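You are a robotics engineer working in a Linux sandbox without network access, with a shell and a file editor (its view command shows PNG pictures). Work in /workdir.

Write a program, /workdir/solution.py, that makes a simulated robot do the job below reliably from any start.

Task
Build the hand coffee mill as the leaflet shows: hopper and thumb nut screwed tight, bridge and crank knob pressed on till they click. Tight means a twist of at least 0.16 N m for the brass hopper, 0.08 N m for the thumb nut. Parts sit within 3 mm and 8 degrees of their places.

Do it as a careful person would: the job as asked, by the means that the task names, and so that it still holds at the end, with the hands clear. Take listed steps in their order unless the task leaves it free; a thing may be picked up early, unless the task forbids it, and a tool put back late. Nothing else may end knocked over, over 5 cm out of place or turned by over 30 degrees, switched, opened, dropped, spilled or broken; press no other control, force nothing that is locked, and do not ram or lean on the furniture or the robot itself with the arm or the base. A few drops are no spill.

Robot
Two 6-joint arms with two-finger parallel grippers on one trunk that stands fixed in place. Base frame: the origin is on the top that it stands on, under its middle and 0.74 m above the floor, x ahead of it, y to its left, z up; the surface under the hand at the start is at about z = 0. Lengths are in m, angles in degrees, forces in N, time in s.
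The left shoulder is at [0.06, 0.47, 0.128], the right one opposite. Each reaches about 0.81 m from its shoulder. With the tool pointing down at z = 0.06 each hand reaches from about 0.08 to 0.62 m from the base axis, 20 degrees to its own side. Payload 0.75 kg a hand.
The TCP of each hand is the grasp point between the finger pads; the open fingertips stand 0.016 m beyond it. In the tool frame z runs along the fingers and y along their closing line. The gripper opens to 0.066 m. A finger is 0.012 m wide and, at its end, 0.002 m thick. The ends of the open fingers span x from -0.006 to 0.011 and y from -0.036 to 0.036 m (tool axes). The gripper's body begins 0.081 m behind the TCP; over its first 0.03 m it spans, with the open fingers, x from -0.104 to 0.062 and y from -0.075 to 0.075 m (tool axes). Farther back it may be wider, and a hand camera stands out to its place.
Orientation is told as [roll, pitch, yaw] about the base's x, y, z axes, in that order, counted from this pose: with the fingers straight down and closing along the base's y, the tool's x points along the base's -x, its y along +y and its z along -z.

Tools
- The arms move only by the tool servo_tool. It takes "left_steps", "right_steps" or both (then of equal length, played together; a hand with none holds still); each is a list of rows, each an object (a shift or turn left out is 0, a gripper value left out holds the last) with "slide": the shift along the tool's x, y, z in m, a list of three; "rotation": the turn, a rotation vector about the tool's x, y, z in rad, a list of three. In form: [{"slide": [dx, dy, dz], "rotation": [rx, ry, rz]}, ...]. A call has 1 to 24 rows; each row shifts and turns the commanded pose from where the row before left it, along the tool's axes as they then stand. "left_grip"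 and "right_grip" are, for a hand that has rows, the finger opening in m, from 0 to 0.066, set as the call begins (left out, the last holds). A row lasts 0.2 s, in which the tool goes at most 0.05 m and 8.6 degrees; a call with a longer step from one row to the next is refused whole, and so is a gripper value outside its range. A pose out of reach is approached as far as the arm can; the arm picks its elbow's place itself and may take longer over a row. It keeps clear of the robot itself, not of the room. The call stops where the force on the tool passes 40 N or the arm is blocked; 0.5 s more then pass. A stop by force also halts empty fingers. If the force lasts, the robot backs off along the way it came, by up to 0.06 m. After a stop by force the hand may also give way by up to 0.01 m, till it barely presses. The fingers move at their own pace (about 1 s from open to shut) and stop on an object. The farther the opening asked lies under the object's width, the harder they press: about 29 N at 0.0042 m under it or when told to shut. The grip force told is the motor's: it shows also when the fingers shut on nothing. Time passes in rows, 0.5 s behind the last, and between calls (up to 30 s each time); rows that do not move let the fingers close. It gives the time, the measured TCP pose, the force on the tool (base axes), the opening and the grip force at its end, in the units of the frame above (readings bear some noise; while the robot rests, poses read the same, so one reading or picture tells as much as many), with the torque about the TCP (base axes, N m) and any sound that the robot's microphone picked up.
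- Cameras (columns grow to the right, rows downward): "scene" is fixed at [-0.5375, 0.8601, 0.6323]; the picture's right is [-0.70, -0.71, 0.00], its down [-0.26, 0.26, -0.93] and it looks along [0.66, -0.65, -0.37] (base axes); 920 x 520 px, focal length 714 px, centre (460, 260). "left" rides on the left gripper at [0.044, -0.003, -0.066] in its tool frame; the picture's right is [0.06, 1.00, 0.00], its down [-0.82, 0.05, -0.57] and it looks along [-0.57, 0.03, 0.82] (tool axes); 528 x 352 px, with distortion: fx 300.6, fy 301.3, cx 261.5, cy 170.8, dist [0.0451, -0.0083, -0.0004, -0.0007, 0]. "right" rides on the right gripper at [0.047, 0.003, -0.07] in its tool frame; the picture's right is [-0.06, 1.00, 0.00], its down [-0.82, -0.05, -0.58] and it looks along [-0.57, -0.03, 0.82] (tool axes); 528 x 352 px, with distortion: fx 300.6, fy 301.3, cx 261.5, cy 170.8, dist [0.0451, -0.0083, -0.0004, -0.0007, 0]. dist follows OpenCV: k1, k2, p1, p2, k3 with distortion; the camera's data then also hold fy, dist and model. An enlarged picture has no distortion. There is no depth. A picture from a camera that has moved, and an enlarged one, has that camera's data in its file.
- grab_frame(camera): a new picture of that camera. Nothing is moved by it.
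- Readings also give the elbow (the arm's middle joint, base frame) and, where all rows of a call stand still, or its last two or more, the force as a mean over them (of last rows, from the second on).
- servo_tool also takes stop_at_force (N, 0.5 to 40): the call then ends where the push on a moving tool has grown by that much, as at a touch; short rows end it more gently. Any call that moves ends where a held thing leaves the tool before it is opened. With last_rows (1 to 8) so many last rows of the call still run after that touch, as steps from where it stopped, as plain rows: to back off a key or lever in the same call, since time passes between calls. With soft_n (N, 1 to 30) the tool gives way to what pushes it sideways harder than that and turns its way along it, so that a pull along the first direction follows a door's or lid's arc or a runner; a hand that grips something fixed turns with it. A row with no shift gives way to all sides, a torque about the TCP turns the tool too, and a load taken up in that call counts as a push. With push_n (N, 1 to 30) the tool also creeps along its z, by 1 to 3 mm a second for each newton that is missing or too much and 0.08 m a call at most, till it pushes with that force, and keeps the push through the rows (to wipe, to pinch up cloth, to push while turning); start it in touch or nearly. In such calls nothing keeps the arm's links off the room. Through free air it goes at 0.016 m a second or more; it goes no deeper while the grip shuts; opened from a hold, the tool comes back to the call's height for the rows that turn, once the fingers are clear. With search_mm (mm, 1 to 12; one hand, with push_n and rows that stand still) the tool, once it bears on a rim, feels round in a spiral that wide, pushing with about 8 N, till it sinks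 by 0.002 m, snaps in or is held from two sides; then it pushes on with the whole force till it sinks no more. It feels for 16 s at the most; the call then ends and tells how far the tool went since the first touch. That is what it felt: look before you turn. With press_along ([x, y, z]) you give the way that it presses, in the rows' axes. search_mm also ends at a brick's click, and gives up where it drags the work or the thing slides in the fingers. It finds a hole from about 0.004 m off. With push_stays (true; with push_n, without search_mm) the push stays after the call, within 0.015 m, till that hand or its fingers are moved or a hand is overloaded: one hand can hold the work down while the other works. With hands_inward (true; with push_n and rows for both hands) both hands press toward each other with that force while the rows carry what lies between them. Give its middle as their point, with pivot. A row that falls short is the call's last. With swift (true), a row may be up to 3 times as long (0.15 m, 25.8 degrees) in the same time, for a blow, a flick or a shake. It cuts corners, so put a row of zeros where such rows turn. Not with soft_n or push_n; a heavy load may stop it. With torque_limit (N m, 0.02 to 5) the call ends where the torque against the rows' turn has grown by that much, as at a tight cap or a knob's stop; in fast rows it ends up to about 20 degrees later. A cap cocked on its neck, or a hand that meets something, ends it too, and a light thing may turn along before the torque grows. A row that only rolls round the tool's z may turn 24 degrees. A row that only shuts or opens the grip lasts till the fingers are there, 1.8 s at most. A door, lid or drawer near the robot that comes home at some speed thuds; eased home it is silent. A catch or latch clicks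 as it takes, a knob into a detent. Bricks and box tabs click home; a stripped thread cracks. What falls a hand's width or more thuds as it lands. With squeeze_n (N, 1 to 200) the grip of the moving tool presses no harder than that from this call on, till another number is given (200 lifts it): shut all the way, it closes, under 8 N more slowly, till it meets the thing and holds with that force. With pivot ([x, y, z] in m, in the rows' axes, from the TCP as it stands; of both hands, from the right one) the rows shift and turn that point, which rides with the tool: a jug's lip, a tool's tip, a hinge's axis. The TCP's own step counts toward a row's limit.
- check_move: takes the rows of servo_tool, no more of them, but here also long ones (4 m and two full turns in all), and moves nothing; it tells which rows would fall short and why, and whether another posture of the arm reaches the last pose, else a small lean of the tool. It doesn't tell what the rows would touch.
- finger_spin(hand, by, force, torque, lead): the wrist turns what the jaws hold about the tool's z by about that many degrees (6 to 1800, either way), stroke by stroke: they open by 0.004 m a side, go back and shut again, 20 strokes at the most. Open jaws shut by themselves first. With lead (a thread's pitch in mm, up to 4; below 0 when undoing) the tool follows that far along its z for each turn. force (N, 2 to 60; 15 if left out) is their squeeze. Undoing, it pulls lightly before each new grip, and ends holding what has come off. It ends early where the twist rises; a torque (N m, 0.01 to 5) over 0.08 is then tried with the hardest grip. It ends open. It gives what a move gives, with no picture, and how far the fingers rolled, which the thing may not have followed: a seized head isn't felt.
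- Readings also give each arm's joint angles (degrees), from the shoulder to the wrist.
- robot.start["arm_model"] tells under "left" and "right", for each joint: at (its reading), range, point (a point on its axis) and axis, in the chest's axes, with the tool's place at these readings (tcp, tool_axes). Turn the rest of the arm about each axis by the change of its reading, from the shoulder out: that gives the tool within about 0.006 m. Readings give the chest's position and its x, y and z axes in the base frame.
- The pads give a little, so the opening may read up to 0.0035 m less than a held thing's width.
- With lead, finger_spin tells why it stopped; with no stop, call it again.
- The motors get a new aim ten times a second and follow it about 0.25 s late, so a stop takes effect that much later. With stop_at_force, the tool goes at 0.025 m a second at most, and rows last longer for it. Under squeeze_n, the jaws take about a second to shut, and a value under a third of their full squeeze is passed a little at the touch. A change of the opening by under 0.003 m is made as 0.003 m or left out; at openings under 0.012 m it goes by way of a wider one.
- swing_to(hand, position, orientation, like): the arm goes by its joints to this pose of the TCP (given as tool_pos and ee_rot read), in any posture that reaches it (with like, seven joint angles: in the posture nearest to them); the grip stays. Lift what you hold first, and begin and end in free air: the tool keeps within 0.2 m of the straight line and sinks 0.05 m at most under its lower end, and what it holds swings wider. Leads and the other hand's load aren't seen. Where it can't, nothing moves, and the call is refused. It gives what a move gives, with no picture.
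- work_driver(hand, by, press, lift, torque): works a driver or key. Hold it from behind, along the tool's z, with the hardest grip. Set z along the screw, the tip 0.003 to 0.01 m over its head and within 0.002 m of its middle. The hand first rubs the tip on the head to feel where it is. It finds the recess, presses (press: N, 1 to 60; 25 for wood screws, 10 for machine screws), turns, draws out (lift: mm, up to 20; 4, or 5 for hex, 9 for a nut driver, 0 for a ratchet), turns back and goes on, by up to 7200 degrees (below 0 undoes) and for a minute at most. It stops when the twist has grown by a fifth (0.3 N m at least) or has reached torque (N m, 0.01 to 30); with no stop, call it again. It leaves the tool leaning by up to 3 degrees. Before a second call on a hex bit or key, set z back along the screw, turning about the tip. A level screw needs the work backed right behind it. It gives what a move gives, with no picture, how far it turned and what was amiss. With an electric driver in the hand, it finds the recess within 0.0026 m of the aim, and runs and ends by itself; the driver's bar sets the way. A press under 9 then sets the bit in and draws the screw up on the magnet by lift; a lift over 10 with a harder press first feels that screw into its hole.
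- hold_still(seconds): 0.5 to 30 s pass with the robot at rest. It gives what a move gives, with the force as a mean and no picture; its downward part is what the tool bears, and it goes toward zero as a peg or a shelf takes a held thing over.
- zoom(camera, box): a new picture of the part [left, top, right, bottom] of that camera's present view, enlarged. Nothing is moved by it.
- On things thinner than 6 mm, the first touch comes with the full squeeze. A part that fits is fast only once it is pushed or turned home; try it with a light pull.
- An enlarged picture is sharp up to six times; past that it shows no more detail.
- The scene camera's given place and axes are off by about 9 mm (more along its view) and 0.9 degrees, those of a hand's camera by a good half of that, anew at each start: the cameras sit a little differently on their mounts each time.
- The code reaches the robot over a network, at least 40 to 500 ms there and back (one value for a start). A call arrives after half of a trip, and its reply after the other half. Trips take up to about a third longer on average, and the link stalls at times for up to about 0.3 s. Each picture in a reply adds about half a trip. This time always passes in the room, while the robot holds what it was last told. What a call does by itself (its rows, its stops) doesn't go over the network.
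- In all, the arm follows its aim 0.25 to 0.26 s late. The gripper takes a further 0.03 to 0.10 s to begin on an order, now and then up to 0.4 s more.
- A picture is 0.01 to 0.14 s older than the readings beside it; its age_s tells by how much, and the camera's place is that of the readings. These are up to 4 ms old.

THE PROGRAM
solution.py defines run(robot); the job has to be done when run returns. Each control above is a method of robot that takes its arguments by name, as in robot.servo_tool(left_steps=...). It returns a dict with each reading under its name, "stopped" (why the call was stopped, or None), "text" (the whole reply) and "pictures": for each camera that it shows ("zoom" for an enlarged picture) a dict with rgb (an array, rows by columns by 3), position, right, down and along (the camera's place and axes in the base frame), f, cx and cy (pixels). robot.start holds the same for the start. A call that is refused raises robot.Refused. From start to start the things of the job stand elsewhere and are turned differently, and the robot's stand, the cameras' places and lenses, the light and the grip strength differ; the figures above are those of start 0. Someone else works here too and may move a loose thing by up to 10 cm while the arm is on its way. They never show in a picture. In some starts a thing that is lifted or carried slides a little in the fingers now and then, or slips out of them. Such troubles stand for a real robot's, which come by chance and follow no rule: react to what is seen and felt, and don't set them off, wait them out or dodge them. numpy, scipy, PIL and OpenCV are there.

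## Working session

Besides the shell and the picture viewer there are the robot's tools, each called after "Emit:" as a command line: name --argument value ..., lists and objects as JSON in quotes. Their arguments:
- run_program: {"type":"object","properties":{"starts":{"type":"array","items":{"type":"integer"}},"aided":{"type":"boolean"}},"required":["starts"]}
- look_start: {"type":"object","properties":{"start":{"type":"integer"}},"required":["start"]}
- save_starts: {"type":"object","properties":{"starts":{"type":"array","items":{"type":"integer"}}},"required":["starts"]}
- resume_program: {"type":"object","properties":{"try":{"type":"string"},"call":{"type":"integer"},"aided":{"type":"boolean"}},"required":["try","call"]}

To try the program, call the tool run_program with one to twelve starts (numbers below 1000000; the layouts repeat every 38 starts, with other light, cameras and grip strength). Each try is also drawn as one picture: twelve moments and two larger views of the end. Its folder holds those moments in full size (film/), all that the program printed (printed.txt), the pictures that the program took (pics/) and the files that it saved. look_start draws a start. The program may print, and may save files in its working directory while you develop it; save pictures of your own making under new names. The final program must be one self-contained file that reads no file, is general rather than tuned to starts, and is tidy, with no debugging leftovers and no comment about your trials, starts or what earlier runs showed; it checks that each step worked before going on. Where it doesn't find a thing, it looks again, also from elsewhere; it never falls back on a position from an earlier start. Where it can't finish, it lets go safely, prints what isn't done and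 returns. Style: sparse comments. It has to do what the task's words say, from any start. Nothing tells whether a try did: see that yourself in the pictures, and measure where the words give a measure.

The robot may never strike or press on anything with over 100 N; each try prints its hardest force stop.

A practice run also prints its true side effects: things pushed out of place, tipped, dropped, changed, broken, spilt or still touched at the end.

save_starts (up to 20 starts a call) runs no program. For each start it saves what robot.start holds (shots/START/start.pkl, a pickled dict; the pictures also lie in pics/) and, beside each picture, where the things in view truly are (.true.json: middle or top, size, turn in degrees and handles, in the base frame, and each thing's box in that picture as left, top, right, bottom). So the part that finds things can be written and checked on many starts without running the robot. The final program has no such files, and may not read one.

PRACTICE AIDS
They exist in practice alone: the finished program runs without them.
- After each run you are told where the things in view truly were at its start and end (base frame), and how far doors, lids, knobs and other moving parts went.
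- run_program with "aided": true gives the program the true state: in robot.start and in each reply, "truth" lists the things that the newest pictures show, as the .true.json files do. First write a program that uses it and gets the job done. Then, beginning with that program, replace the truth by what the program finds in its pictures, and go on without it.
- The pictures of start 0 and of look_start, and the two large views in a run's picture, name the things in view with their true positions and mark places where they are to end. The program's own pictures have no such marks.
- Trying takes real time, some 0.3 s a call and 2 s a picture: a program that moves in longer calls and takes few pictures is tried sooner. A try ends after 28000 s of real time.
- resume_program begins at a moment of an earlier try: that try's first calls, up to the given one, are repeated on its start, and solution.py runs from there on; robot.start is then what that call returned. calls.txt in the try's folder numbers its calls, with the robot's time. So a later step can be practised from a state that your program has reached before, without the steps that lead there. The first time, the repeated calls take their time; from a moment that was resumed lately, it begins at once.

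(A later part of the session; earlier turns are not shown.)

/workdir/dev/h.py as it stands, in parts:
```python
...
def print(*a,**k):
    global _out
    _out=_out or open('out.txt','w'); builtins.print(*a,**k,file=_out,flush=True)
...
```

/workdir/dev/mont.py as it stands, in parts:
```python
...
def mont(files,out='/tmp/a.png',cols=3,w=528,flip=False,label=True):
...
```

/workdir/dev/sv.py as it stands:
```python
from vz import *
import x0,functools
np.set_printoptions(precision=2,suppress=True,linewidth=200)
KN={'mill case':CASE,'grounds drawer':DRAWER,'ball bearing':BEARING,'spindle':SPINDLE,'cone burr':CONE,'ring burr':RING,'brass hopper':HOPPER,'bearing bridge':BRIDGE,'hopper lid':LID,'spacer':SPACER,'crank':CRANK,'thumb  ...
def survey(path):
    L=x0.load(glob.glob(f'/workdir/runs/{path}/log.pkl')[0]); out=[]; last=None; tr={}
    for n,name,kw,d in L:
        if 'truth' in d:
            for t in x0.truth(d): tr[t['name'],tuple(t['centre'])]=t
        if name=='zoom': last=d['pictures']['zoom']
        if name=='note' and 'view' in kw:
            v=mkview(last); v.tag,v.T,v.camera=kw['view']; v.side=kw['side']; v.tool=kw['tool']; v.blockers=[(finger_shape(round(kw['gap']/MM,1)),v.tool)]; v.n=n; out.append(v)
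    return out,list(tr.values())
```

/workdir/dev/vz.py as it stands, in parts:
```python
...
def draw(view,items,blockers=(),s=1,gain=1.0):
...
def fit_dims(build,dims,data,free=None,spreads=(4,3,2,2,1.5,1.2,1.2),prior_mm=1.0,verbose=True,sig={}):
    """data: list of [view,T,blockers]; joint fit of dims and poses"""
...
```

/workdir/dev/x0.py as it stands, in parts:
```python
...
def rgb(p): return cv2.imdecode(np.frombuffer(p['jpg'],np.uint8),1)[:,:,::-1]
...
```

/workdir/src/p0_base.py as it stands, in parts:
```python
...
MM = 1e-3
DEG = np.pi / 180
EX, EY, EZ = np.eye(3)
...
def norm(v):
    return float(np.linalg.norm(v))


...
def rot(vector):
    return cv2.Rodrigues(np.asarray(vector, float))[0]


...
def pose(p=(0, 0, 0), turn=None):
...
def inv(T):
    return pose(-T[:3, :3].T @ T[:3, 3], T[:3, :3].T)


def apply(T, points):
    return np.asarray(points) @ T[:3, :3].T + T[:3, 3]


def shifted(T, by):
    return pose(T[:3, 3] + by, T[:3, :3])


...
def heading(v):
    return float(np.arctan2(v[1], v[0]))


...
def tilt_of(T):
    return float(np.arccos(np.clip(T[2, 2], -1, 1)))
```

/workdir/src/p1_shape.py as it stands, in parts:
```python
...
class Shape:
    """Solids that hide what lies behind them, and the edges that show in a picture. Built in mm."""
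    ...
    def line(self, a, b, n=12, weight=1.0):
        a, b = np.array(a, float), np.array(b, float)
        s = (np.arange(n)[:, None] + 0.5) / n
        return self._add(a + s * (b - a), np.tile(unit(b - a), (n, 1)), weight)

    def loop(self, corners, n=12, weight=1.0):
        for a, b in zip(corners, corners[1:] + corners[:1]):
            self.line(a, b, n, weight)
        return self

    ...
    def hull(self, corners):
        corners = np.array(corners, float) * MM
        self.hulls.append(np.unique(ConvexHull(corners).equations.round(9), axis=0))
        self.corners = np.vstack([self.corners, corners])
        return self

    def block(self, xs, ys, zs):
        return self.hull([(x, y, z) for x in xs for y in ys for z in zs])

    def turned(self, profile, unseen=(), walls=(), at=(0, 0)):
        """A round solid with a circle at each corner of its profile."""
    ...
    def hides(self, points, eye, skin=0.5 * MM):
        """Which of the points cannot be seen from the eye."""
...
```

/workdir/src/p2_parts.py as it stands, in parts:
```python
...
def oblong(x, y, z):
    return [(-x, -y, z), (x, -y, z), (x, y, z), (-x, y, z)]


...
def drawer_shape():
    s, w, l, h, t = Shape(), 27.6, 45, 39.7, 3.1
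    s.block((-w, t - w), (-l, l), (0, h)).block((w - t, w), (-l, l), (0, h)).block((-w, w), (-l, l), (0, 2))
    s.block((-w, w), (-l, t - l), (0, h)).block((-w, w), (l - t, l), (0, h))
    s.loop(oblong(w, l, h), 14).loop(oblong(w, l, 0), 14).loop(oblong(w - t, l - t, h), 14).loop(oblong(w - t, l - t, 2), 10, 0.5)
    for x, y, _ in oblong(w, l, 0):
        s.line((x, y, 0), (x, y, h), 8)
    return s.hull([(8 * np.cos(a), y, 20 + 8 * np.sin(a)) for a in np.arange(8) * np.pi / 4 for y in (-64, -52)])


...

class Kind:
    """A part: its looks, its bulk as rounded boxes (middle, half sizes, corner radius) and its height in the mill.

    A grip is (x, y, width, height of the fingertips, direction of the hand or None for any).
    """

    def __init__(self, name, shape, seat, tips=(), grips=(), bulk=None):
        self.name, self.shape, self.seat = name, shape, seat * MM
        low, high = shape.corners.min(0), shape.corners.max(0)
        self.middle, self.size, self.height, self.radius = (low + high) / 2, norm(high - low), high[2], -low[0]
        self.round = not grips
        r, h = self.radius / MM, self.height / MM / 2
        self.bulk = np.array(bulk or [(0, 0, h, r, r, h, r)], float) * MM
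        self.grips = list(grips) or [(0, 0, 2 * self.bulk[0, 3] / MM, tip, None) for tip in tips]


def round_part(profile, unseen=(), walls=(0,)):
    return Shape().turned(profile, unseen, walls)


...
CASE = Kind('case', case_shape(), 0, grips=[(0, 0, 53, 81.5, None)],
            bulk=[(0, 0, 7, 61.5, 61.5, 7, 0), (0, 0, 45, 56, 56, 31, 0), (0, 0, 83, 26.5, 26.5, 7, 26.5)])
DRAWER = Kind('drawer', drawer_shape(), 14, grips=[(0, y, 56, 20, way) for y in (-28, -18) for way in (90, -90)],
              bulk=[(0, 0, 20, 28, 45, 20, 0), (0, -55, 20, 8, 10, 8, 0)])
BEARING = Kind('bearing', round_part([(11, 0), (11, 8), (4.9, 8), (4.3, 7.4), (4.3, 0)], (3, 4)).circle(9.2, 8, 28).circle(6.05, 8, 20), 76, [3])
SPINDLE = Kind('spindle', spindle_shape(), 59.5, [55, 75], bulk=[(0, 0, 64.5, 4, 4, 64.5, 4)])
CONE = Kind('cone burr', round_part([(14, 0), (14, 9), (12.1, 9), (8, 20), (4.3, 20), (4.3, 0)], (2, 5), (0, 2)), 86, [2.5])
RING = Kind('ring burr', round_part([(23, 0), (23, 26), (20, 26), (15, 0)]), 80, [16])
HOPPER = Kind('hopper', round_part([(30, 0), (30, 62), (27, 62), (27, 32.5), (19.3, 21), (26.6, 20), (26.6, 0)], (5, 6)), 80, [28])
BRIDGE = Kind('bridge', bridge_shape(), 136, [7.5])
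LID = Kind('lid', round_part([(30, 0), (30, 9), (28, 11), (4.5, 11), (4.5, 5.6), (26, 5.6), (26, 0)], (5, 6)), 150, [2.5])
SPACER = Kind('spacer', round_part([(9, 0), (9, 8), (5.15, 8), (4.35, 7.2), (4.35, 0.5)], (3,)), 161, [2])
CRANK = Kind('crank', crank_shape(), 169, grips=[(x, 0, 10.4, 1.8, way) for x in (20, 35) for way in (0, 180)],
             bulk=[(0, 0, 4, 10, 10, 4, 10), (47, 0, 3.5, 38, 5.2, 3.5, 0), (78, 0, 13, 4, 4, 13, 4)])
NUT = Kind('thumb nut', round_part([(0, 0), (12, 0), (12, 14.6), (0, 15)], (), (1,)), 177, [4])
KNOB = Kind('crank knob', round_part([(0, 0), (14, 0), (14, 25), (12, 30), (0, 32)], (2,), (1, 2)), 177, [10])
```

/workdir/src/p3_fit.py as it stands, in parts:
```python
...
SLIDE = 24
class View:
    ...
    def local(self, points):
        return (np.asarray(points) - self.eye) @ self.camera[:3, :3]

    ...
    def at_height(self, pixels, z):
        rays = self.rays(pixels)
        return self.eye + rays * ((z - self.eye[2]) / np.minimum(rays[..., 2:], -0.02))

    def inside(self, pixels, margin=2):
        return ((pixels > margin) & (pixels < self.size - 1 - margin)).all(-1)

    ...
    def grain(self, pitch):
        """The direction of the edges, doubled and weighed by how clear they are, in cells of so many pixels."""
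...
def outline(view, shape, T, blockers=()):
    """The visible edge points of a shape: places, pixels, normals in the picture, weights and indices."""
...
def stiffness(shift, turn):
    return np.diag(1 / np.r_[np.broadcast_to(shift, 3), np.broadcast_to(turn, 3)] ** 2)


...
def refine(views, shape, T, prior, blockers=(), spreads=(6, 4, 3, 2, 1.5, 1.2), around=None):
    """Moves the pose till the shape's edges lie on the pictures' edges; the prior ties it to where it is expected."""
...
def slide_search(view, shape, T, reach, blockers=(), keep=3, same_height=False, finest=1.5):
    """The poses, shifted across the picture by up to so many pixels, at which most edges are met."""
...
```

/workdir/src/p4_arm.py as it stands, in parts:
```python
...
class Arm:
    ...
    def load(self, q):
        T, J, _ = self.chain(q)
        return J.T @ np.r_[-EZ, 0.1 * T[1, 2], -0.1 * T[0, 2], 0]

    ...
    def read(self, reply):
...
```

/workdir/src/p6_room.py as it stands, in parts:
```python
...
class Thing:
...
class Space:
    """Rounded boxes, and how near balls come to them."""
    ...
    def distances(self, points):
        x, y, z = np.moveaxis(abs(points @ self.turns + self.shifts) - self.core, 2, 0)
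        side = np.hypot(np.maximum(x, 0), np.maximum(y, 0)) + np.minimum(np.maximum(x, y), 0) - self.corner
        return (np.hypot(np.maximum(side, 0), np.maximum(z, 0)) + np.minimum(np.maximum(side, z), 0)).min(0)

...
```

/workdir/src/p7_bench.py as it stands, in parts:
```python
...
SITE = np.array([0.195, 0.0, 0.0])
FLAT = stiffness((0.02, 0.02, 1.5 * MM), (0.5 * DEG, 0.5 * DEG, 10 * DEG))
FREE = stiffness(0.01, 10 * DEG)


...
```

View /tmp/a.png

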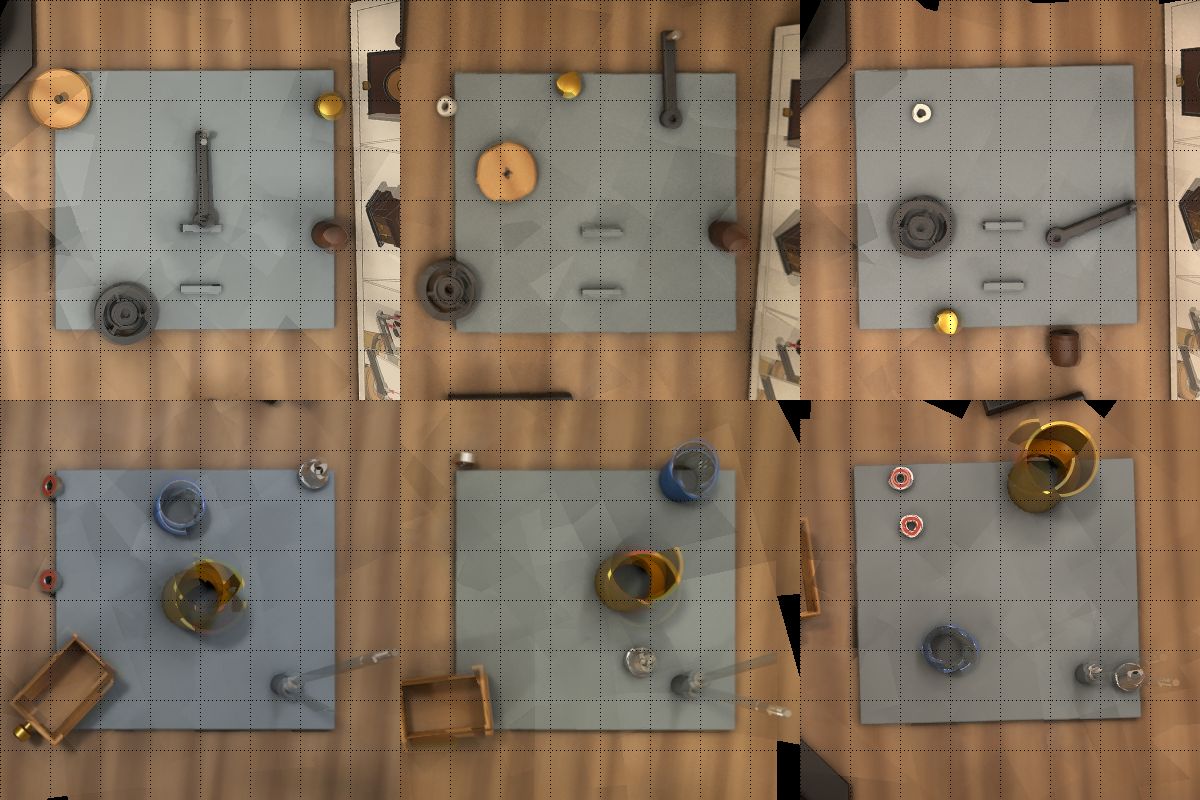

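```bash
cd /workdir/dev; cat > a36.py <<'E'
from sv import *
def leaf(d):
    s=Shape(); a=d['slope']*DEG
    P=lambda u,y:(u*np.cos(a),y,d['z']+u*np.sin(a))
    w=d['w']; i=d['in']; j=d['inb']
    s.line(P(0,-w),P(0,w),60).line(P(0,-w),P(320,-w),40).line(P(0,w),P(320,w),40)
    return s
data=[]
for s in (0,1,6,9,20,22,27,32):
    vs,tr=survey(f'039_start{s}'); t=[t for t in tr if 'leaflet' in t['name']][0]
    for v in [v for v in vs if v.tag=='leaflet']:
        T=pose((*t['centre'][:2],0),EZ*(t['yaw']+90)*DEG)@pose((-0.092,0,0)); data.append([v,T,()])
d=dict(slope=55,z=3,w=210,**{'in':8,'inb':8})
ims=[draw(v,[(leaf(d),T)],gain=1.2)[::-1,::-1] for v,T,_ in data[:6]]
mont(ims,cols=3,w=528)
E
python3 a36.py
cat > a37.py <<'E'
from sv import *
def nut(d): return round_part([(d['c'],0),(12,0),(12,d['h']),(0,15),(0,8),(d['r'],8),(d['r'],d['c']-d['r'])],(5,),(1,)) if 0 else Shape().turned([(d['c'],0),(12,0),(12,d['h']),(0,15),(0,8),(2.9,8),(2.9,1)],(5,6),(1,))
def knob(d): return Shape().turned([(d['c'],0),(d['r'],0),(d['r'],d['h1']),(d['r2'],d['h2']),(0,32),(0,20),(4.2,20),(4.2,0.8)],(6,7),(1,2))
for name,build,dims,starts,mid in (('thumb nut',nut,dict(c=4,h=14.6),(0,6),0.0075),('crank knob',knob,dict(c=4.6,r=14,h1=25,r2=12,h2=30),(5,9,32),0.016)):
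    data=[]; sh=build(dims)
    for s in starts:
        vs,tr=survey(f'039_start{s}'); t=[t for t in tr if t['name']==name][0]
        for v in [v for v in vs if v.tag=='close '+name]:
            c=[]
            for a in range(0,360,20):
                T=pose(t['centre'],rot(EZ*a*DEG)@rot(EY*90*DEG))@pose((0,0,-mid)); c+=slide_search(v,sh,T,110,keep=1,same_height=True)
            c.sort(key=lambda x:-x[0]); f=max((refine([v],sh,T,stiffness(0.01,0.2),(),(10,8,6,4,3,2,1.5,1.2)) for _,T in c[:5]),key=lambda f:f.score)
            print(s,round(f.score,2),f.T[:3,2].round(2),end=' | ')
            if f.score>0.5: data.append([v,f.T,()])
        print()
    fit_dims(build,dims,data)
E
python3 a37.py
```

```text
0 0.71 [ 0.03 -1.   -0.02] | 0 0.69 [ 0.03 -1.   -0.01] | 0 0.71 [-0.04  1.    0.03] | 0 0.39 [-0.99  0.07 -0.1 ] | 0 0.77 [-0.02  1.   -0.  ] | 0 0.53 [-0.03  1.    0.01] | 0 0.77 [-0.03  1.   -0.01] | 
6 0.72 [-1.    0.03 -0.02] | 6 0.7 [-1.    0.03 -0.03] | 6 0.73 [-1.    0.03 -0.01] | 6 0.69 [ 1.   -0.   -0.02] | 6 0.72 [-1.   -0.01 -0.03] | 6 0.67 [ 1.   -0.01  0.02] | 
c=4.03(0.03) h=14.57(0.03)
5 0.66 [-0.11 -0.99  0.  ] | 5 0.69 [-0.11 -0.99  0.  ] | 5 0.7 [-0.11 -0.99 -0.01] | 5 0.73 [-0.11 -0.99  0.  ] | 5 0.67 [-0.11 -0.99  0.  ] | 5 0.71 [-0.11 -0.99  0.  ] | 
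9 0.67 [-0.12  0.99 -0.  ] | 9 0.78 [-0.12  0.99 -0.  ] | 9 0.75 [-0.12  0.99 -0.  ] | 9 0.76 [-0.12  0.99 -0.  ] | 9 0.74 [-0.12  0.99 -0.  ] | 9 0.74 [-0.12  0.99 -0.01] | 9 0.68 [-0.12  0.99 -0.02] | 
32 0.7 [ 0.05  1.   -0.  ] | 32 0.76 [0.05 1.   0.  ] | 32 0.78 [0.05 1.   0.  ] | 32 0.75 [ 0.04  1.   -0.  ] | 32 0.41 [ 0.02 -1.   -0.07] | 32 0.7 [ 0.05  1.   -0.02] | 32 0.73 [0.05 1.   0.  ] | 
c=5.08(0.03) r=13.89(0.02) h1=24.92(0.03) r2=11.85(0.02) h2=29.85(0.03)
```

View /tmp/a.png

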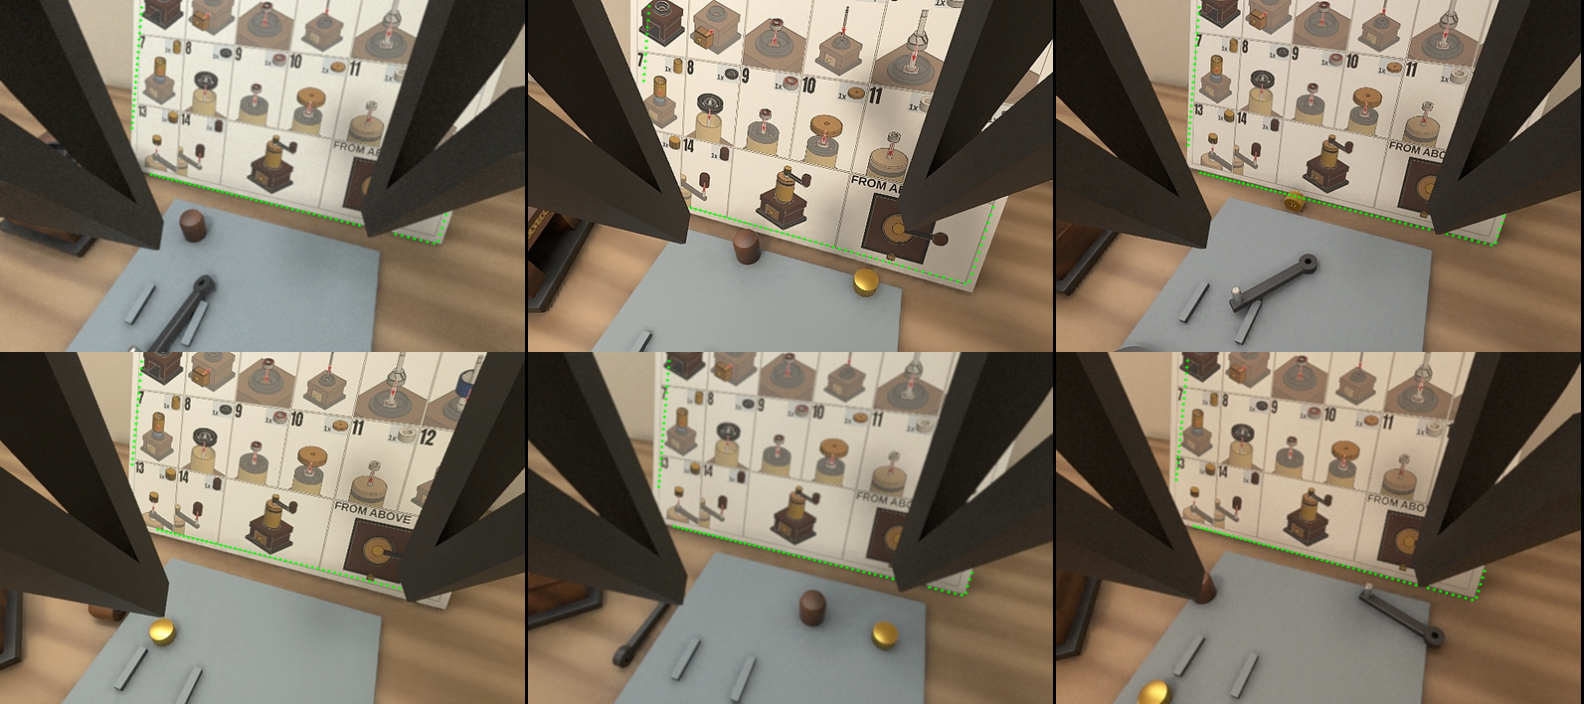

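```bash
cd /workdir; python3 - <<'E'
import re
p='src/p2_parts.py'; s=open(p).read()
s=s.replace("""NUT = Kind('thumb nut', round_part([(0, 0), (12, 0), (12, 14.6), (0, 15)], (), (1,)), 177, [4])
KNOB = Kind('crank knob', round_part([(0, 0), (14, 0), (14, 25), (12, 30), (0, 32)], (2,), (1, 2)), 177, [10])""",
"""NUT = Kind('thumb nut', round_part([(4, 0), (12, 0), (12, 14.6), (0, 15), (0, 8), (3, 8)], (5,), (1,)), 178, [4])
KNOB = Kind('crank knob', round_part([(5, 0), (14, 0), (14, 25), (12, 30), (0, 32), (0, 20), (4, 20)], (2, 6), (1, 2)), 177, [10])

SLAB, RAILS = (0, 0, 4.5, 140, 130, 4.5, 0), [(0, y, 12.5, 20, 3, 3.5, 0) for y in (30, 90)]
BURR_BOARD = Kind('burr board', board_shape(), 0, bulk=[SLAB, (85, 85, 17.5, 10.5, 10.5, 17.5, 10.5)])
CRANK_BOARD = Kind('crank board', board_shape(), 0, bulk=[SLAB, *RAILS])
LEAFLET = Kind('leaflet', leaflet_shape(), 0, bulk=[(150, 0, -50, 150, 210, 50, 0)])
LEAFLET_SLOPE = pose((0, 0, 3 * MM), -EY * 62 * DEG)""")
s=s.replace('''class Kind:''','''def board_shape():
    return Shape().block((-140, 140), (-130, 130), (0, 9)).loop(oblong(140, 130, 9), 40)


def leaflet_shape():
    s = Shape().block((0, 300), (-210, 210), (-3, 0)).line((0, -210, 0), (0, 210, 0), 60)
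    return s.line((0, -210, 0), (80, -210, 0)).line((0, 210, 0), (80, 210, 0))


class Kind:''')
open(p,'w').write(s)
E
cat > src/p65_find.py <<'E'


# ---------------------------------------------------------------- finding things on the table

FLAT = stiffness((0.02, 0.02, 1.5 * MM), (0.5 * DEG, 0.5 * DEG, 10 * DEG))
FREE = stiffness(0.01, 10 * DEG)
WIDE = (10, 8, 6, 4, 3, 2, 1.5, 1.2)


def unhidden(view, points, blockers=()):
    seen = view.inside(view.pixels(points)) & (view.local(points)[:, 2] > 0.01)
    for shape, where in [*view.blockers, *blockers]:
        back = inv(where)
        seen[seen] = ~shape.hides(apply(back, points[seen]), apply(back, view.eye))
    return seen


def tones(view, points):
    u, v = np.clip(view.pixels(points).round().astype(int), 0, view.size - 1).T
    return view.tone[v, u]


def find_patch(views, rim, inward, xs, ys):
    """Where a flat outline is greyer inside than the wood round it: the contrast and the pose."""
    grid = np.dstack(np.meshgrid(*[np.arange(-150, 150) * 5 * MM] * 2, [0], indexing='ij')).reshape(-1, 3)
    total, count = np.zeros(len(grid)), np.zeros(len(grid))
    for view in views:
        seen = unhidden(view, grid)
        tone = tones(view, grid[seen])
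        total[seen] += np.log(tone[:, 2] / tone[:, 0])
        count[seen] += 1
    grey = np.where(count > 0, total / np.maximum(count, 1), np.nan).reshape(300, 300)
    middles = np.array(list(product(np.arange(*xs, 4 * MM), np.arange(*ys, 4 * MM))))
    found = []
    for yaw in np.arange(-24, 25, 2) * DEG:
        turn = rot(EZ * yaw)[:2, :2].T
        a, b = (np.round((middles[:, None] + (rim + k * inward) @ turn) / (5 * MM)).astype(int) + 150 for k in (6 * MM, -6 * MM))
        contrast = np.nan_to_num(np.clip(grey[a[..., 0], a[..., 1]] - grey[b[..., 0], b[..., 1]], -0.25, 0.25)).mean(1)
        found.append((contrast.max(), pose((*middles[contrast.argmax()], 0), EZ * yaw)))
    return max(found, key=lambda item: item[0])


def find_board(views, kind, side):
    shape = kind.shape
    inward = np.cross(EZ, shape.tangents)[::2, :2]
    contrast, T = find_patch(views, shape.points[::2, :2], inward, (0.24, 0.48), sorted((0.17 * side, 0.4 * side)))
    return Thing(kind, refine(views, shape, T, FLAT, (), WIDE).T) if contrast > 0.08 else None


def find_leaflet(views, beyond):
    foot = np.c_[np.zeros(40), np.linspace(-0.2, 0.2, 40)]
    contrast, T = find_patch(views, foot, EX[:2], (beyond, 0.62), (-0.28, -0.279))
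    return Thing(LEAFLET, T @ LEAFLET_SLOPE) if contrast > 0.05 else None


def spots(view):
    """Places on the table round which edges run in more than one direction."""
    cos2, sin2 = (a[SLIDE + 2:-SLIDE - 2, SLIDE + 2:-SLIDE - 2] for a in view.grain(2))
    cos2, sin2, size = (cv2.GaussianBlur(a, (0, 0), 6) for a in (cos2, sin2, np.hypot(cos2, sin2)))
    busy = size - np.hypot(cos2, sin2)
    rows, cols = np.nonzero((busy >= cv2.dilate(busy, np.ones((21, 21)))) & (busy > 0.025))
    return view.at_height(2 * np.c_[cols, rows] + 0.5, 0.012)


def stances(kind, rolls):
    """The ways a part may stand, lean or lie, with its middle over the origin."""
    for roll in rolls:
        step = 360 if kind.round and roll % 180 == 0 else 10 if kind.size > 0.1 else 30
        for yaw in range(0, 360, step):
            turn = rot(EZ * yaw * DEG) @ rot(EX * roll * DEG)
            yield pose((0, 0, 0.006 - ((kind.shape.corners - kind.middle) @ turn[2]).min()), turn) @ pose(-kind.middle)


def candidates(views, kind, rolls, others, keep=8):
    """The best fits of a part at the busy spots that no other thing explains."""
    blockers, found = [(thing.kind.shape, thing.T) for thing in others], []
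    space = Space([(thing.T, bulk) for thing in others for bulk in thing.kind.bulk])
    reach = min(0.4 * kind.size, 0.045) + 0.008
    for view in views:
        rays = np.array([view.spots + (view.eye - view.spots) * k for k in np.arange(0, 0.3, 0.02)])
        free = space.distances(rays.reshape(-1, 3)).reshape(len(rays), -1).min(0) > 4 * MM
        done = []
        for spot in view.spots[free & unhidden(view, view.spots)]:
            if all(norm(spot - other) > 0.5 * reach for other in done):
                done.append(spot)
                for T in stances(kind, rolls):
                    pixels = reach * view.f / norm(spot - view.eye)
                    for score, there in slide_search(view, kind.shape, shifted(T, spot * (1, 1, 0)), pixels, keep=1, same_height=True):
                        found.append((score, view, there))
    found.sort(key=lambda item: -item[0])
    return [(refine([view], kind.shape, T, FREE, blockers, WIDE), view, score) for score, view, T in found[:keep]]
E
python3 - <<'E'
p='/workdir/src/p7_bench.py'; s=open(p).read()
s=s.replace("""FLAT = stiffness((0.02, 0.02, 1.5 * MM), (0.5 * DEG, 0.5 * DEG, 10 * DEG))
FREE = stiffness(0.01, 10 * DEG)
""","")
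open(p,'w').write(s)
E
mv src/p65_find.py src/p6a_find.py; ls src
cd dev; cat > a38.py <<'E'
from sv import *
import time
for p in sorted(glob.glob('/workdir/runs/039_*')):
    vs,tr=survey(os.path.basename(p)); t0=time.time(); out=p[-8:]
    for side,kind,sg in (('left',BURR_BOARD,1),('right',CRANK_BOARD,-1)):
        tiles=[v for v in vs if v.tag=='tile' and v.side==side]
        b=find_board(tiles,kind,sg); t=[t for t in tr if t['name']==kind.name][0]
        out+=f" {side} {(b.T[:3,3]-[*t['centre'][:2],0])/MM} {heading(b.T[:3,0])/DEG-t['yaw']-90:.1f} spots {sum(len(spots(v)) for v in tiles)}"
    l=find_leaflet(tiles+[v for v in vs if v.tag=='leaflet'],b.T[0,3]+0.12); t=[t for t in tr if 'leaflet' in t['name']][0]
    print(out,'leaf',l and (round((l.T[0,3]-t['centre'][0])/MM),round(heading(l.T[:3,0])/DEG-t['yaw']-90)),round(time.time()-t0,1))
E
python3 a38.py
```

```text
p0_base.py
p1_shape.py
p2_parts.py
p3_fit.py
p4_arm.py
p5_calib.py
p6_room.py
p6a_find.py
p7_bench.py
9_start0 left [ 8.14  5.14 -3.29] 0.9 spots 278 right [ 5.57 -1.91 -2.12] -0.1 spots 324 leaf (-92, 0) 0.9
9_start1 left [-4.09 -0.61 -2.81] -0.1 spots 271 right [-5.28 -0.3  -2.02] -0.2 spots 300 leaf (-103, 0) 0.9
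_start17 left [ 2.77 -2.99 -2.43] -0.4 spots 317 right [ 4.44 -0.87 -1.57] -0.0 spots 338 leaf (-92, 0) 0.9
_start20 left [-3.18 -7.51 -2.63] -0.5 spots 334 right [ 4.5   1.55 -0.85] 0.5 spots 293 leaf (-92, 0) 0.9
_start22 left [-2.04 -1.17 -0.78] 0.2 spots 374 right [ 3.76  2.28 -2.07] 0.3 spots 310 leaf (-95, 1) 0.9
_start24 left [ 5.16 -1.95 -1.82] -0.1 spots 291 right [ 1.53  0.59 -0.35] -0.7 spots 293 leaf (-92, 0) 0.8
_start27 left [ 3.09  0.75 -0.7 ] 0.8 spots 366 right [-0.4  -2.81 -1.25] -0.1 spots 298 leaf (-96, 0) 0.8
_start32 left [-2.78 -9.6  -1.67] -1.4 spots 266 right [-3.7  -3.2  -2.48] -1.0 spots 329 leaf (-102, 0) 0.8
_start33 left [-4.48 -0.07 -0.7 ] 0.0 spots 260 right [-4.89  2.48  0.39] 0.1 spots 369 leaf (-97, 0) 0.8
9_start5 left [ 5.36 -0.38 -2.18] 0.4 spots 239 right [-0.27 -3.65 -2.04] -0.5 spots 304 leaf (-98, 0) 0.8
9_start6 left [ 7.3   4.44 -2.48] 0.9 spots 296 right [ 6.61 -0.39 -2.12] 0.1 spots 304 leaf (-87, 0) 0.8
9_start9 left [ 2.66 -0.68 -2.36] 0.1 spots 329 right [-8.44 -4.27 -1.57] -1.2 spots 278 leaf (-102, 0) 0.8
```

```bash
cd /workdir/dev; cat > a39.py <<'E'
from sv import *
import collections
res=collections.defaultdict(list); bg=[]; ims=[]
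for p in sorted(glob.glob('/workdir/runs/039_*')):
    vs,tr=survey(os.path.basename(p)); best={}
    for v in [v for v in vs if v.tag=='tile']:
        cos2, sin2 = (a[SLIDE + 2:-SLIDE - 2, SLIDE + 2:-SLIDE - 2] for a in v.grain(2))
        c,s,size = (cv2.GaussianBlur(a, (0, 0), 6) for a in (cos2, sin2, np.hypot(cos2, sin2)))
        busy=size-np.hypot(c,s); bg.append(np.median(busy))
        if p.endswith('start1') and len(ims)<6 and v.side=='right': ims.append(np.hstack([cv2.resize(v.rgb[:,:,::-1],busy.shape[::-1]),cv2.applyColorMap(np.clip(busy*1000,0,255).astype(np.uint8),2)]))
        for t in tr:
            if t['name'] in KN and unhidden(v,np.array([t['centre']]))[0]:
                px=(v.pixels(np.array(t['centre']))/2).astype(int); r=int(0.5*max(t['size'])*v.f/norm(t['centre']-v.eye)/2)+5
                m=busy[max(px[1]-r,0):px[1]+r,max(px[0]-r,0):px[0]+r].max(); k=t['name'],tuple(t['centre']); best[k]=max(best.get(k,0),m)
    for k,m in best.items(): res[k[0]].append(m)
for k,m in res.items(): print(k,np.sort(m)[[0,1,len(m)//2,-1]].round(3))
print(np.percentile(bg,[10,50,90,100]).round(4)*100)
cv2.imwrite('/tmp/a.png',np.vstack([np.hstack(ims[:3]),np.hstack(ims[3:])]))
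E
python3 a39.py
```

```text
grounds drawer [0.46 0.47 0.51 0.56]
ball bearing [0.33 0.41 0.53 0.55]
cone burr [0.39 0.4  0.47 0.51]
brass hopper [0.4  0.43 0.46 0.49]
spindle [0.42 0.42 0.47 0.49]
ring burr [0.31 0.33 0.42 0.49]
spacer [0.35 0.41 0.43 0.45]
bearing bridge [0.43 0.43 0.44 0.46]
hopper lid [0.21 0.23 0.29 0.41]
crank [0.37 0.39 0.42 0.47]
thumb nut [0.44 0.45 0.54 0.6 ]
mill case [0.34 0.35 0.37 0.37]
crank knob [0.37 0.37 0.43 0.5 ]
[1.78 3.13 4.89 7.47]
```

View /tmp/a.png

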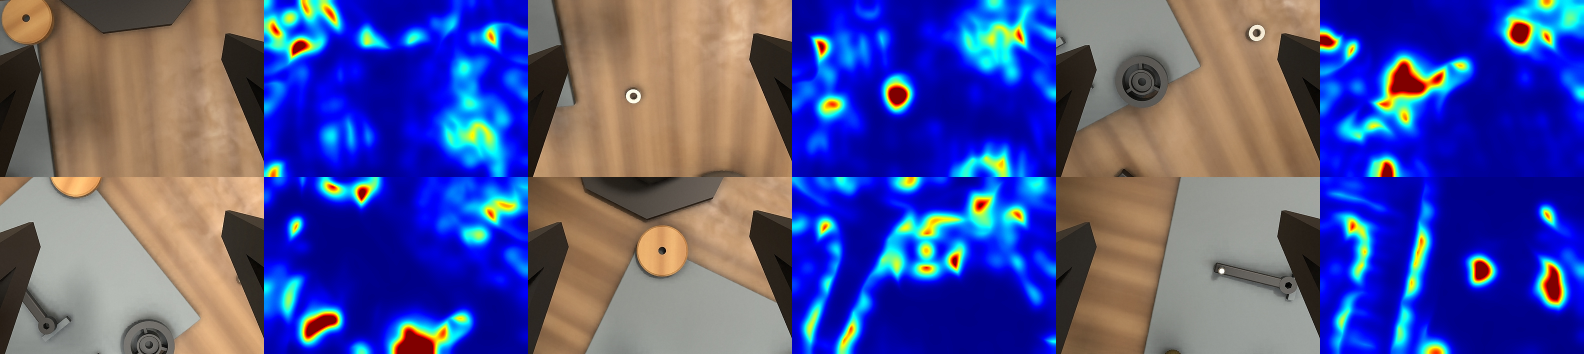

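```bash
cd /workdir/dev; sed -i 's/^        c,s,size = /        w=np.hypot(cos2,sin2)**6; cos2=cos2*w; sin2=sin2*w\n        c,s,size = /' a39.py; python3 a39.py; cd ..; python3 - <<'E'
p='/workdir/src/p6a_find.py'; s=open(p).read()
s=s.replace("""    cos2, sin2, size = (cv2.GaussianBlur(a, (0, 0), 6) for a in (cos2, sin2, np.hypot(cos2, sin2)))
""","""    size = np.hypot(cos2, sin2)
    cos2, sin2, size = (cv2.GaussianBlur(a * size ** 6, (0, 0), 6) for a in (cos2, sin2, size))
""").replace("busy > 0.025","busy > 0.045")
open(p,'w').write(s)
E
cd dev; python3 a38.py | cut -c1-120 | head -4
```

```text
grounds drawer [0.13 0.13 0.14 0.17]
ball bearing [0.05 0.07 0.21 0.23]
cone burr [0.09 0.1  0.15 0.18]
brass hopper [0.09 0.1  0.12 0.14]
spindle [0.08 0.09 0.12 0.16]
ring burr [0.05 0.06 0.09 0.12]
spacer [0.06 0.11 0.15 0.16]
bearing bridge [0.1  0.12 0.12 0.13]
hopper lid [0.06 0.06 0.07 0.1 ]
crank [0.08 0.09 0.1  0.12]
thumb nut [0.08 0.09 0.11 0.14]
mill case [0.08 0.08 0.08 0.09]
crank knob [0.06 0.06 0.08 0.12]
[0.   0.02 0.07 0.36]
9_start0 left [ 8.14  5.14 -3.29] 0.9 spots 74 right [ 5.57 -1.91 -2.12] -0.1 spots 91 leaf (-92, 0) 0.9
9_start1 left [-4.09 -0.61 -2.81] -0.1 spots 69 right [-5.28 -0.3  -2.02] -0.2 spots 104 leaf (-103, 0) 0.9
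_start17 left [ 2.77 -2.99 -2.43] -0.4 spots 72 right [ 4.44 -0.87 -1.57] -0.0 spots 106 leaf (-92, 0) 0.9
_start20 left [-3.18 -7.51 -2.63] -0.5 spots 70 right [ 4.5   1.55 -0.85] 0.5 spots 80 leaf (-92, 0) 0.9
```

```bash
cd /workdir; sed -i 's/busy > 0.045/busy > 0.025/' src/p6a_find.py; cd dev; cat > a40.py <<'E'
from sv import *
import time
LEFT=[DRAWER,HOPPER,RING,SPINDLE,CONE,BEARING]; RIGHT=[LID,BRIDGE,CRANK,KNOB,NUT,SPACER]
NM={k:n for n,k in KN.items()}
for p in sorted(glob.glob('/workdir/runs/039_*'))[int(sys.argv[1])::2]:
    vs,tr=survey(os.path.basename(p)); t0=time.time(); out=p[-7:]
    case=Thing(CASE,[v for v in vs if v.tag=='sight'][-1].T)
    for side,kind,sg,kinds in (('left',BURR_BOARD,1,LEFT),('right',CRANK_BOARD,-1,RIGHT)):
        tiles=[v for v in vs if v.tag=='tile' and v.side==side]
        for v in tiles: v.spots=spots(v)
        others=[case]
        if sg<0: others.append(find_leaflet(tiles,find_board(tiles,kind,sg).T[0,3]+0.12))
        for k in kinds:
            ts=[t for t in tr if t['name']==NM[k]]; t1=time.time()
            c=candidates(tiles,k,[0],others,10)
            near=lambda f:min(norm(apply(f.T,k.middle)-t['centre']) for t in ts)<0.018
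            a=max([(f.score,s,f.count) for f,v,s in c if near(f)],default=(0,0,0)); b=max([(f.score,s,f.count) for f,v,s in c if not near(f)],default=(0,0,0))
            out+=f" |{k.name[:4]}{max(t['tilt'] for t in ts)} {a[0]*100:.0f}/{b[0]*100:.0f}({b[2]})"
    print(out,round(time.time()-t0),flush=True)
E
python3 a40.py 0 > /tmp/o0 & python3 a40.py 1 >/tmp/o1; wait; cat /tmp/o0 /tmp/o1
```

```text
_start0 |draw0 88/88(172) |hopp0 71/69(6) |ring17 85/38(64) |spin0 55/43(28) |cone0 85/59(60) |bear0 94/47(120) |lid0 86/72(103) |brid0 86/35(121) |cran29 53/61(76) |cran0 95/75(86) |thum90 66/80(69) |spac0 90/56(70) 7
start17 |draw0 78/81(98) |hopp11 88/52(22) |ring16 87/41(172) |spin0 76/52(86) |cone22 0/61(47) |bear32 93/41(77) |lid0 86/62(134) |brid16 84/28(276) |cran0 0/86(7) |cran0 90/66(83) |thum0 97/84(69) |spac0 83/59(28) 6
start22 |draw0 86/86(172) |hopp0 76/63(12) |ring0 82/46(190) |spin0 83/65(107) |cone33 0/60(105) |bear46 96/45(121) |lid0 83/64(113) |brid0 84/29(116) |cran0 0/66(74) |cran0 94/72(36) |thum0 98/96(36) |spac0 82/49(69) 6
start27 |draw0 81/81(137) |hopp0 71/36(113) |ring0 87/47(118) |spin0 60/52(28) |cone0 92/77(28) |bear0 95/51(118) |lid0 73/59(147) |brid15 80/28(279) |cran0 0/99(2) |cran0 84/67(86) |thum0 98/75(71) |spac90 42/47(71) 6
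start33 |draw9 87/0(0) |hopp0 75/33(222) |ring0 84/45(103) |spin0 0/42(104) |cone0 86/50(99) |bear90 89/47(121) |lid0 83/58(139) |brid17 80/33(120) |cran0 0/76(164) |cran0 86/69(84) |thum0 98/84(71) |spac37 70/53(71) 6
_start6 |draw9 81/40(93) |hopp0 88/38(83) |ring0 79/48(60) |spin0 76/53(146) |cone30 0/65(101) |bear0 93/41(49) |lid13 85/49(126) |brid0 89/30(49) |cran6 79/83(51) |cran0 83/96(75) |thum90 0/99(1) |spac0 88/62(24) 7
_start1 |draw0 85/96(25) |hopp0 86/36(46) |ring0 67/56(49) |spin0 69/79(20) |cone0 82/57(46) |bear51 73/45(122) |lid0 96/54(59) |brid0 82/26(260) |cran4 45/56(66) |cran0 90/97(72) |thum0 90/92(71) |spac0 83/53(52) 7
start20 |draw9 82/70(11) |hopp0 83/50(89) |ring0 87/47(18) |spin0 0/62(55) |cone0 85/65(82) |bear0 95/45(121) |lid0 88/80(66) |brid0 78/35(67) |cran90 0/65(9) |cran0 94/76(85) |thum0 90/78(66) |spac0 81/54(71) 6
start24 |draw0 85/85(156) |hopp0 75/48(64) |ring22 90/57(191) |spin0 80/50(159) |cone0 88/56(80) |bear0 95/90(5) |lid0 68/59(136) |brid0 82/45(92) |cran0 0/76(22) |cran0 91/61(87) |thum41 62/72(73) |spac0 81/62(25) 6
start32 |draw0 78/77(183) |hopp0 74/50(66) |ring0 85/53(192) |spin0 0/56(143) |cone0 88/60(79) |bear0 98/47(102) |lid0 94/68(62) |brid0 90/29(135) |cran0 79/76(63) |cran90 53/80(83) |thum0 98/95(63) |spac0 84/51(71) 6
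_start5 |draw0 87/87(115) |hopp11 79/37(69) |ring0 87/57(82) |spin0 78/50(36) |cone0 86/60(43) |bear43 98/49(120) |lid17 74/61(88) |brid0 85/29(139) |cran0 0/69(67) |cran90 0/68(34) |thum0 98/83(67) |spac0 82/62(24) 6
_start9 |draw0 82/75(177) |hopp0 75/37(108) |ring0 69/56(48) |spin0 67/60(143) |cone0 77/72(60) |bear0 89/46(117) |lid0 90/0(0) |brid0 88/25(240) |cran0 71/65(77) |cran90 45/92(79) |thum0 98/90(72) |spac0 81/48(70) 7
```

```bash
cd /workdir; python3 - <<'E'
p='src/p2_parts.py'; s=open(p).read()
s=s.replace("""    return s.hull([(8 * np.cos(a), y, 20 + 8 * np.sin(a)) for a in np.arange(8) * np.pi / 4 for y in (-64, -52)])
""","""    rims = [[(8 * np.cos(a), y, 20 + 8 * np.sin(a)) for a in np.arange(12) * np.pi / 6] for y in (-64, -54)]
    return s.hull(rims[0] + rims[1]).loop(rims[0], 2).loop(rims[1], 2).line(rims[0][0], rims[1][0], 6).line(rims[0][6], rims[1][6], 6)
""")
open(p,'w').write(s)
E
cd dev; cat > a41.py <<'E'
from sv import *
import pickle
def colour(view,kind,T):
    pts=outline(view,kind.shape,T)[0]; mid=pts.mean(0)
    return np.log(np.median(tones(view,np.vstack([mid+(pts-mid)*k for k in (0.85,0.65)])),0))
res=[]
for p in sorted(glob.glob('/workdir/runs/039_*'))[int(sys.argv[1])::2]:
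    vs,tr=survey(os.path.basename(p))
    for side,bk,sg in (('left',BURR_BOARD,1),('right',CRANK_BOARD,-1)):
        tiles=[v for v in vs if v.tag=='tile' and v.side==side]; B=find_board(tiles,bk,sg)
        pts=apply(B.T,np.array([(x,y,0.009) for x in np.arange(-.12,.121,.02) for y in np.arange(-.11,.111,.02)]))
        white=np.log(np.median(np.vstack([tones(v,pts[unhidden(v,pts)]) for v in tiles]),0)); res.append(('white',white,0,0,0,0,0))
        for t in tr:
            if t['name'] not in KN or t['name']=='mill case' or t['centre'][1]*sg<0: continue
            k=KN[t['name']]; c=np.array(t['centre'])
            for v in tiles:
                if unhidden(v,c+np.array([[1,0,0],[-1,0,0],[0,1,0],[0,-1,0]])*min(max(t['size'])/2,0.04)).all():
                    f=[]
                    for T in stances(k,[0] if t['tilt']<16 else [t['tilt'],-t['tilt']] if k.round or t['tilt']==90 else [0,t['tilt'],-t['tilt']]):
                        T=shifted(T,c-apply(T,k.middle)); f+=slide_search(v,k.shape,T,24,keep=1,same_height=True)
                    f.sort(key=lambda x:-x[0])
                    if not f: continue
                    f=max((refine([v],k.shape,T,FREE,(),WIDE) for _,T in f[:4]),key=lambda f:f.score)
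                    res.append((k.name,colour(v,k,f.T)-white,f.score,t['tilt'],tilt_of(f.T)/DEG,apply(f.T,k.middle)-c,p[-2:]))
pickle.dump(res,open(f'/tmp/c{sys.argv[1]}.pkl','wb'))
E
python3 a41.py 0 & python3 a41.py 1; wait; python3 - <<'E'
import pickle,numpy as np,collections
np.set_printoptions(precision=2,suppress=True,linewidth=200)
r=pickle.load(open('/tmp/c0.pkl','rb'))+pickle.load(open('/tmp/c1.pkl','rb')); d=collections.defaultdict(list)
for x in r: d[x[0]].append(x)
for k,l in d.items():
    c=np.array([x[1] for x in l]); f=np.c_[c[:,1],c[:,0]-c[:,1],c[:,1]-c[:,2]]
    print(f'{k:10}',len(l),'mean',f.mean(0),'sd',f.std(0),'min',f.min(0),'max',f.max(0),'' if k=='white' else f"score {np.percentile([x[2] for x in l],[0,20,50])} dz {np.percentile([x[5][2]*1000 for x in l],[10,50,90]).round(0)}")
print([ (x[0],x[6],x[3],round(x[4]),round(x[2],2)) for x in r if x[0]!='white' and (abs(x[3]-x[4])>8 or x[2]<0.5)])
E
```

```text
white      24 mean [ 5.02 -0.02  0.03] sd [0.08 0.03 0.03] min [ 4.87 -0.07 -0.03] max [5.2  0.03 0.09] 
drawer     17 mean [-0.44  0.28  0.28] sd [0.07 0.02 0.03] min [-0.59  0.24  0.22] max [-0.3   0.32  0.34] score [0.72 0.75 0.76] dz [-3. -2.  0.]
bearing    57 mean [-0.3   0.53  0.09] sd [0.17 0.13 0.06] min [-0.68  0.12 -0.01] max [0.02 0.76 0.22] score [0.55 0.79 0.89] dz [-4. -1.  2.]
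spindle    11 mean [-0.22  0.03  0.02] sd [0.03 0.03 0.02] min [-0.25 -0.    0.  ] max [-0.16  0.1   0.06] score [0.69 0.74 0.76] dz [-4. -3. -1.]
cone burr  26 mean [-0.13  0.08  0.06] sd [0.13 0.04 0.04] min [-0.36  0.02  0.  ] max [0.19 0.16 0.15] score [0.49 0.64 0.81] dz [-2.  1.  3.]
ring burr  20 mean [-0.45  0.01 -0.01] sd [0.1  0.03 0.03] min [-0.7  -0.01 -0.08] max [-0.24  0.13  0.07] score [0.51 0.66 0.82] dz [-13.  -2.  -0.]
hopper     19 mean [-0.69  0.3   0.65] sd [0.07 0.09 0.14] min [-0.79  0.15  0.32] max [-0.49  0.45  0.94] score [0.6  0.68 0.74] dz [-3.  1.  2.]
lid        20 mean [0.08 0.28 0.34] sd [0.06 0.01 0.01] min [-0.07  0.25  0.32] max [0.17 0.31 0.36] score [0.66 0.7  0.77] dz [-1.  0.  2.]
spacer     30 mean [0.41 0.07 0.07] sd [0.11 0.02 0.01] min [0.04 0.02 0.04] max [0.53 0.1  0.11] score [0.66 0.76 0.81] dz [-3.  0.  2.]
crank      17 mean [-0.55  0.06  0.03] sd [0.12 0.01 0.02] min [-0.79  0.04  0.01] max [-0.38  0.08  0.07] score [0.68 0.73 0.76] dz [-2.  1.  5.]
bridge     19 mean [-0.54  0.06  0.02] sd [0.11 0.02 0.01] min [-0.76  0.04  0.  ] max [-0.34  0.09  0.05] score [0.73 0.78 0.81] dz [-3. -1. -0.]
thumb nut  25 mean [0.02 0.27 0.72] sd [0.31 0.06 0.06] min [-0.53  0.16  0.47] max [0.41 0.36 0.78] score [0.61 0.83 0.9 ] dz [-14.  -8.  -3.]
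crank knob 23 mean [-0.71  0.3   0.16] sd [0.08 0.03 0.04] min [-0.87  0.25  0.07] max [-0.55  0.39  0.27] score [0.74 0.84 0.89] dz [-4. -3. -2.]
[('bearing', 't0', 0, 10, 0.89), ('bearing', 't0', 0, 9, 0.91), ('bearing', 't0', 0, 9, 0.91), ('spacer', 't0', 0, 9, 0.84), ('spacer', 't0', 0, 9, 0.83), ('thumb nut', 't0', 90, 79, 0.61), ('bearing', '17', 0, 9, 0.83), ('bearing', '17', 0, 11, 0.84), ('bearing', '17', 0, 9, 0.84), ('bearing', '17', 32, 41, 0.55), ('cone burr', '17', 22, 25, 0.49), ('spacer', '17', 0, 14, 0.81), ('spacer', '17', 0, 15, 0.81), ('spacer', '17', 0, 8, 0.83), ('thumb nut', '17', 0, 16, 0.95), ('thumb nut', '17', 0, 13, 0.97), ('bearing', '22', 0, 10, 0.89), ('spacer', '22', 0, 13, 0.8), ('spacer', '22', 0, 13, 0.81), ('spacer', '22', 0, 11, 0.81), ('thumb nut', '22', 0, 12, 0.98), ('thumb nut', '27', 0, 13, 0.97), ('bearing', '33', 90, 101, 0.75), ('bearing', '33', 0, 11, 0.87), ('bearing', '33', 0, 10, 0.86), ('bearing', 't6', 0, 10, 0.91), ('spacer', 't6', 0, 14, 0.72), ('bearing', 't1', 51, 63, 0.55), ('bearing', 't1', 51, 62, 0.63), ('bearing', 't1', 40, 50, 0.55), ('ring burr', 't1', 0, 10, 0.51), ('spacer', 't1', 0, 13, 0.75), ('spacer', 't1', 0, 11, 0.84), ('bearing', '20', 0, 9, 0.94), ('spacer', '20', 0, 15, 0.66), ('spacer', '20', 0, 11, 0.81), ('crank', '20', 90, 80, 0.76), ('bearing', '24', 0, 10, 0.95), ('bearing', '32', 0, 11, 0.96), ('bearing', '32', 0, 9, 0.98), ('spacer', '32', 0, 12, 0.74), ('spacer', '32', 0, 8, 0.83), ('thumb nut', '32', 0, 17, 0.93), ('spacer', 't5', 0, 14, 0.77), ('spacer', 't5', 0, 13, 0.75), ('spacer', 't5', 0, 13, 0.82), ('thumb nut', 't5', 0, 9, 0.98), ('bearing', 't9', 0, 11, 0.82), ('spacer', 't9', 0, 12, 0.81)]
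```

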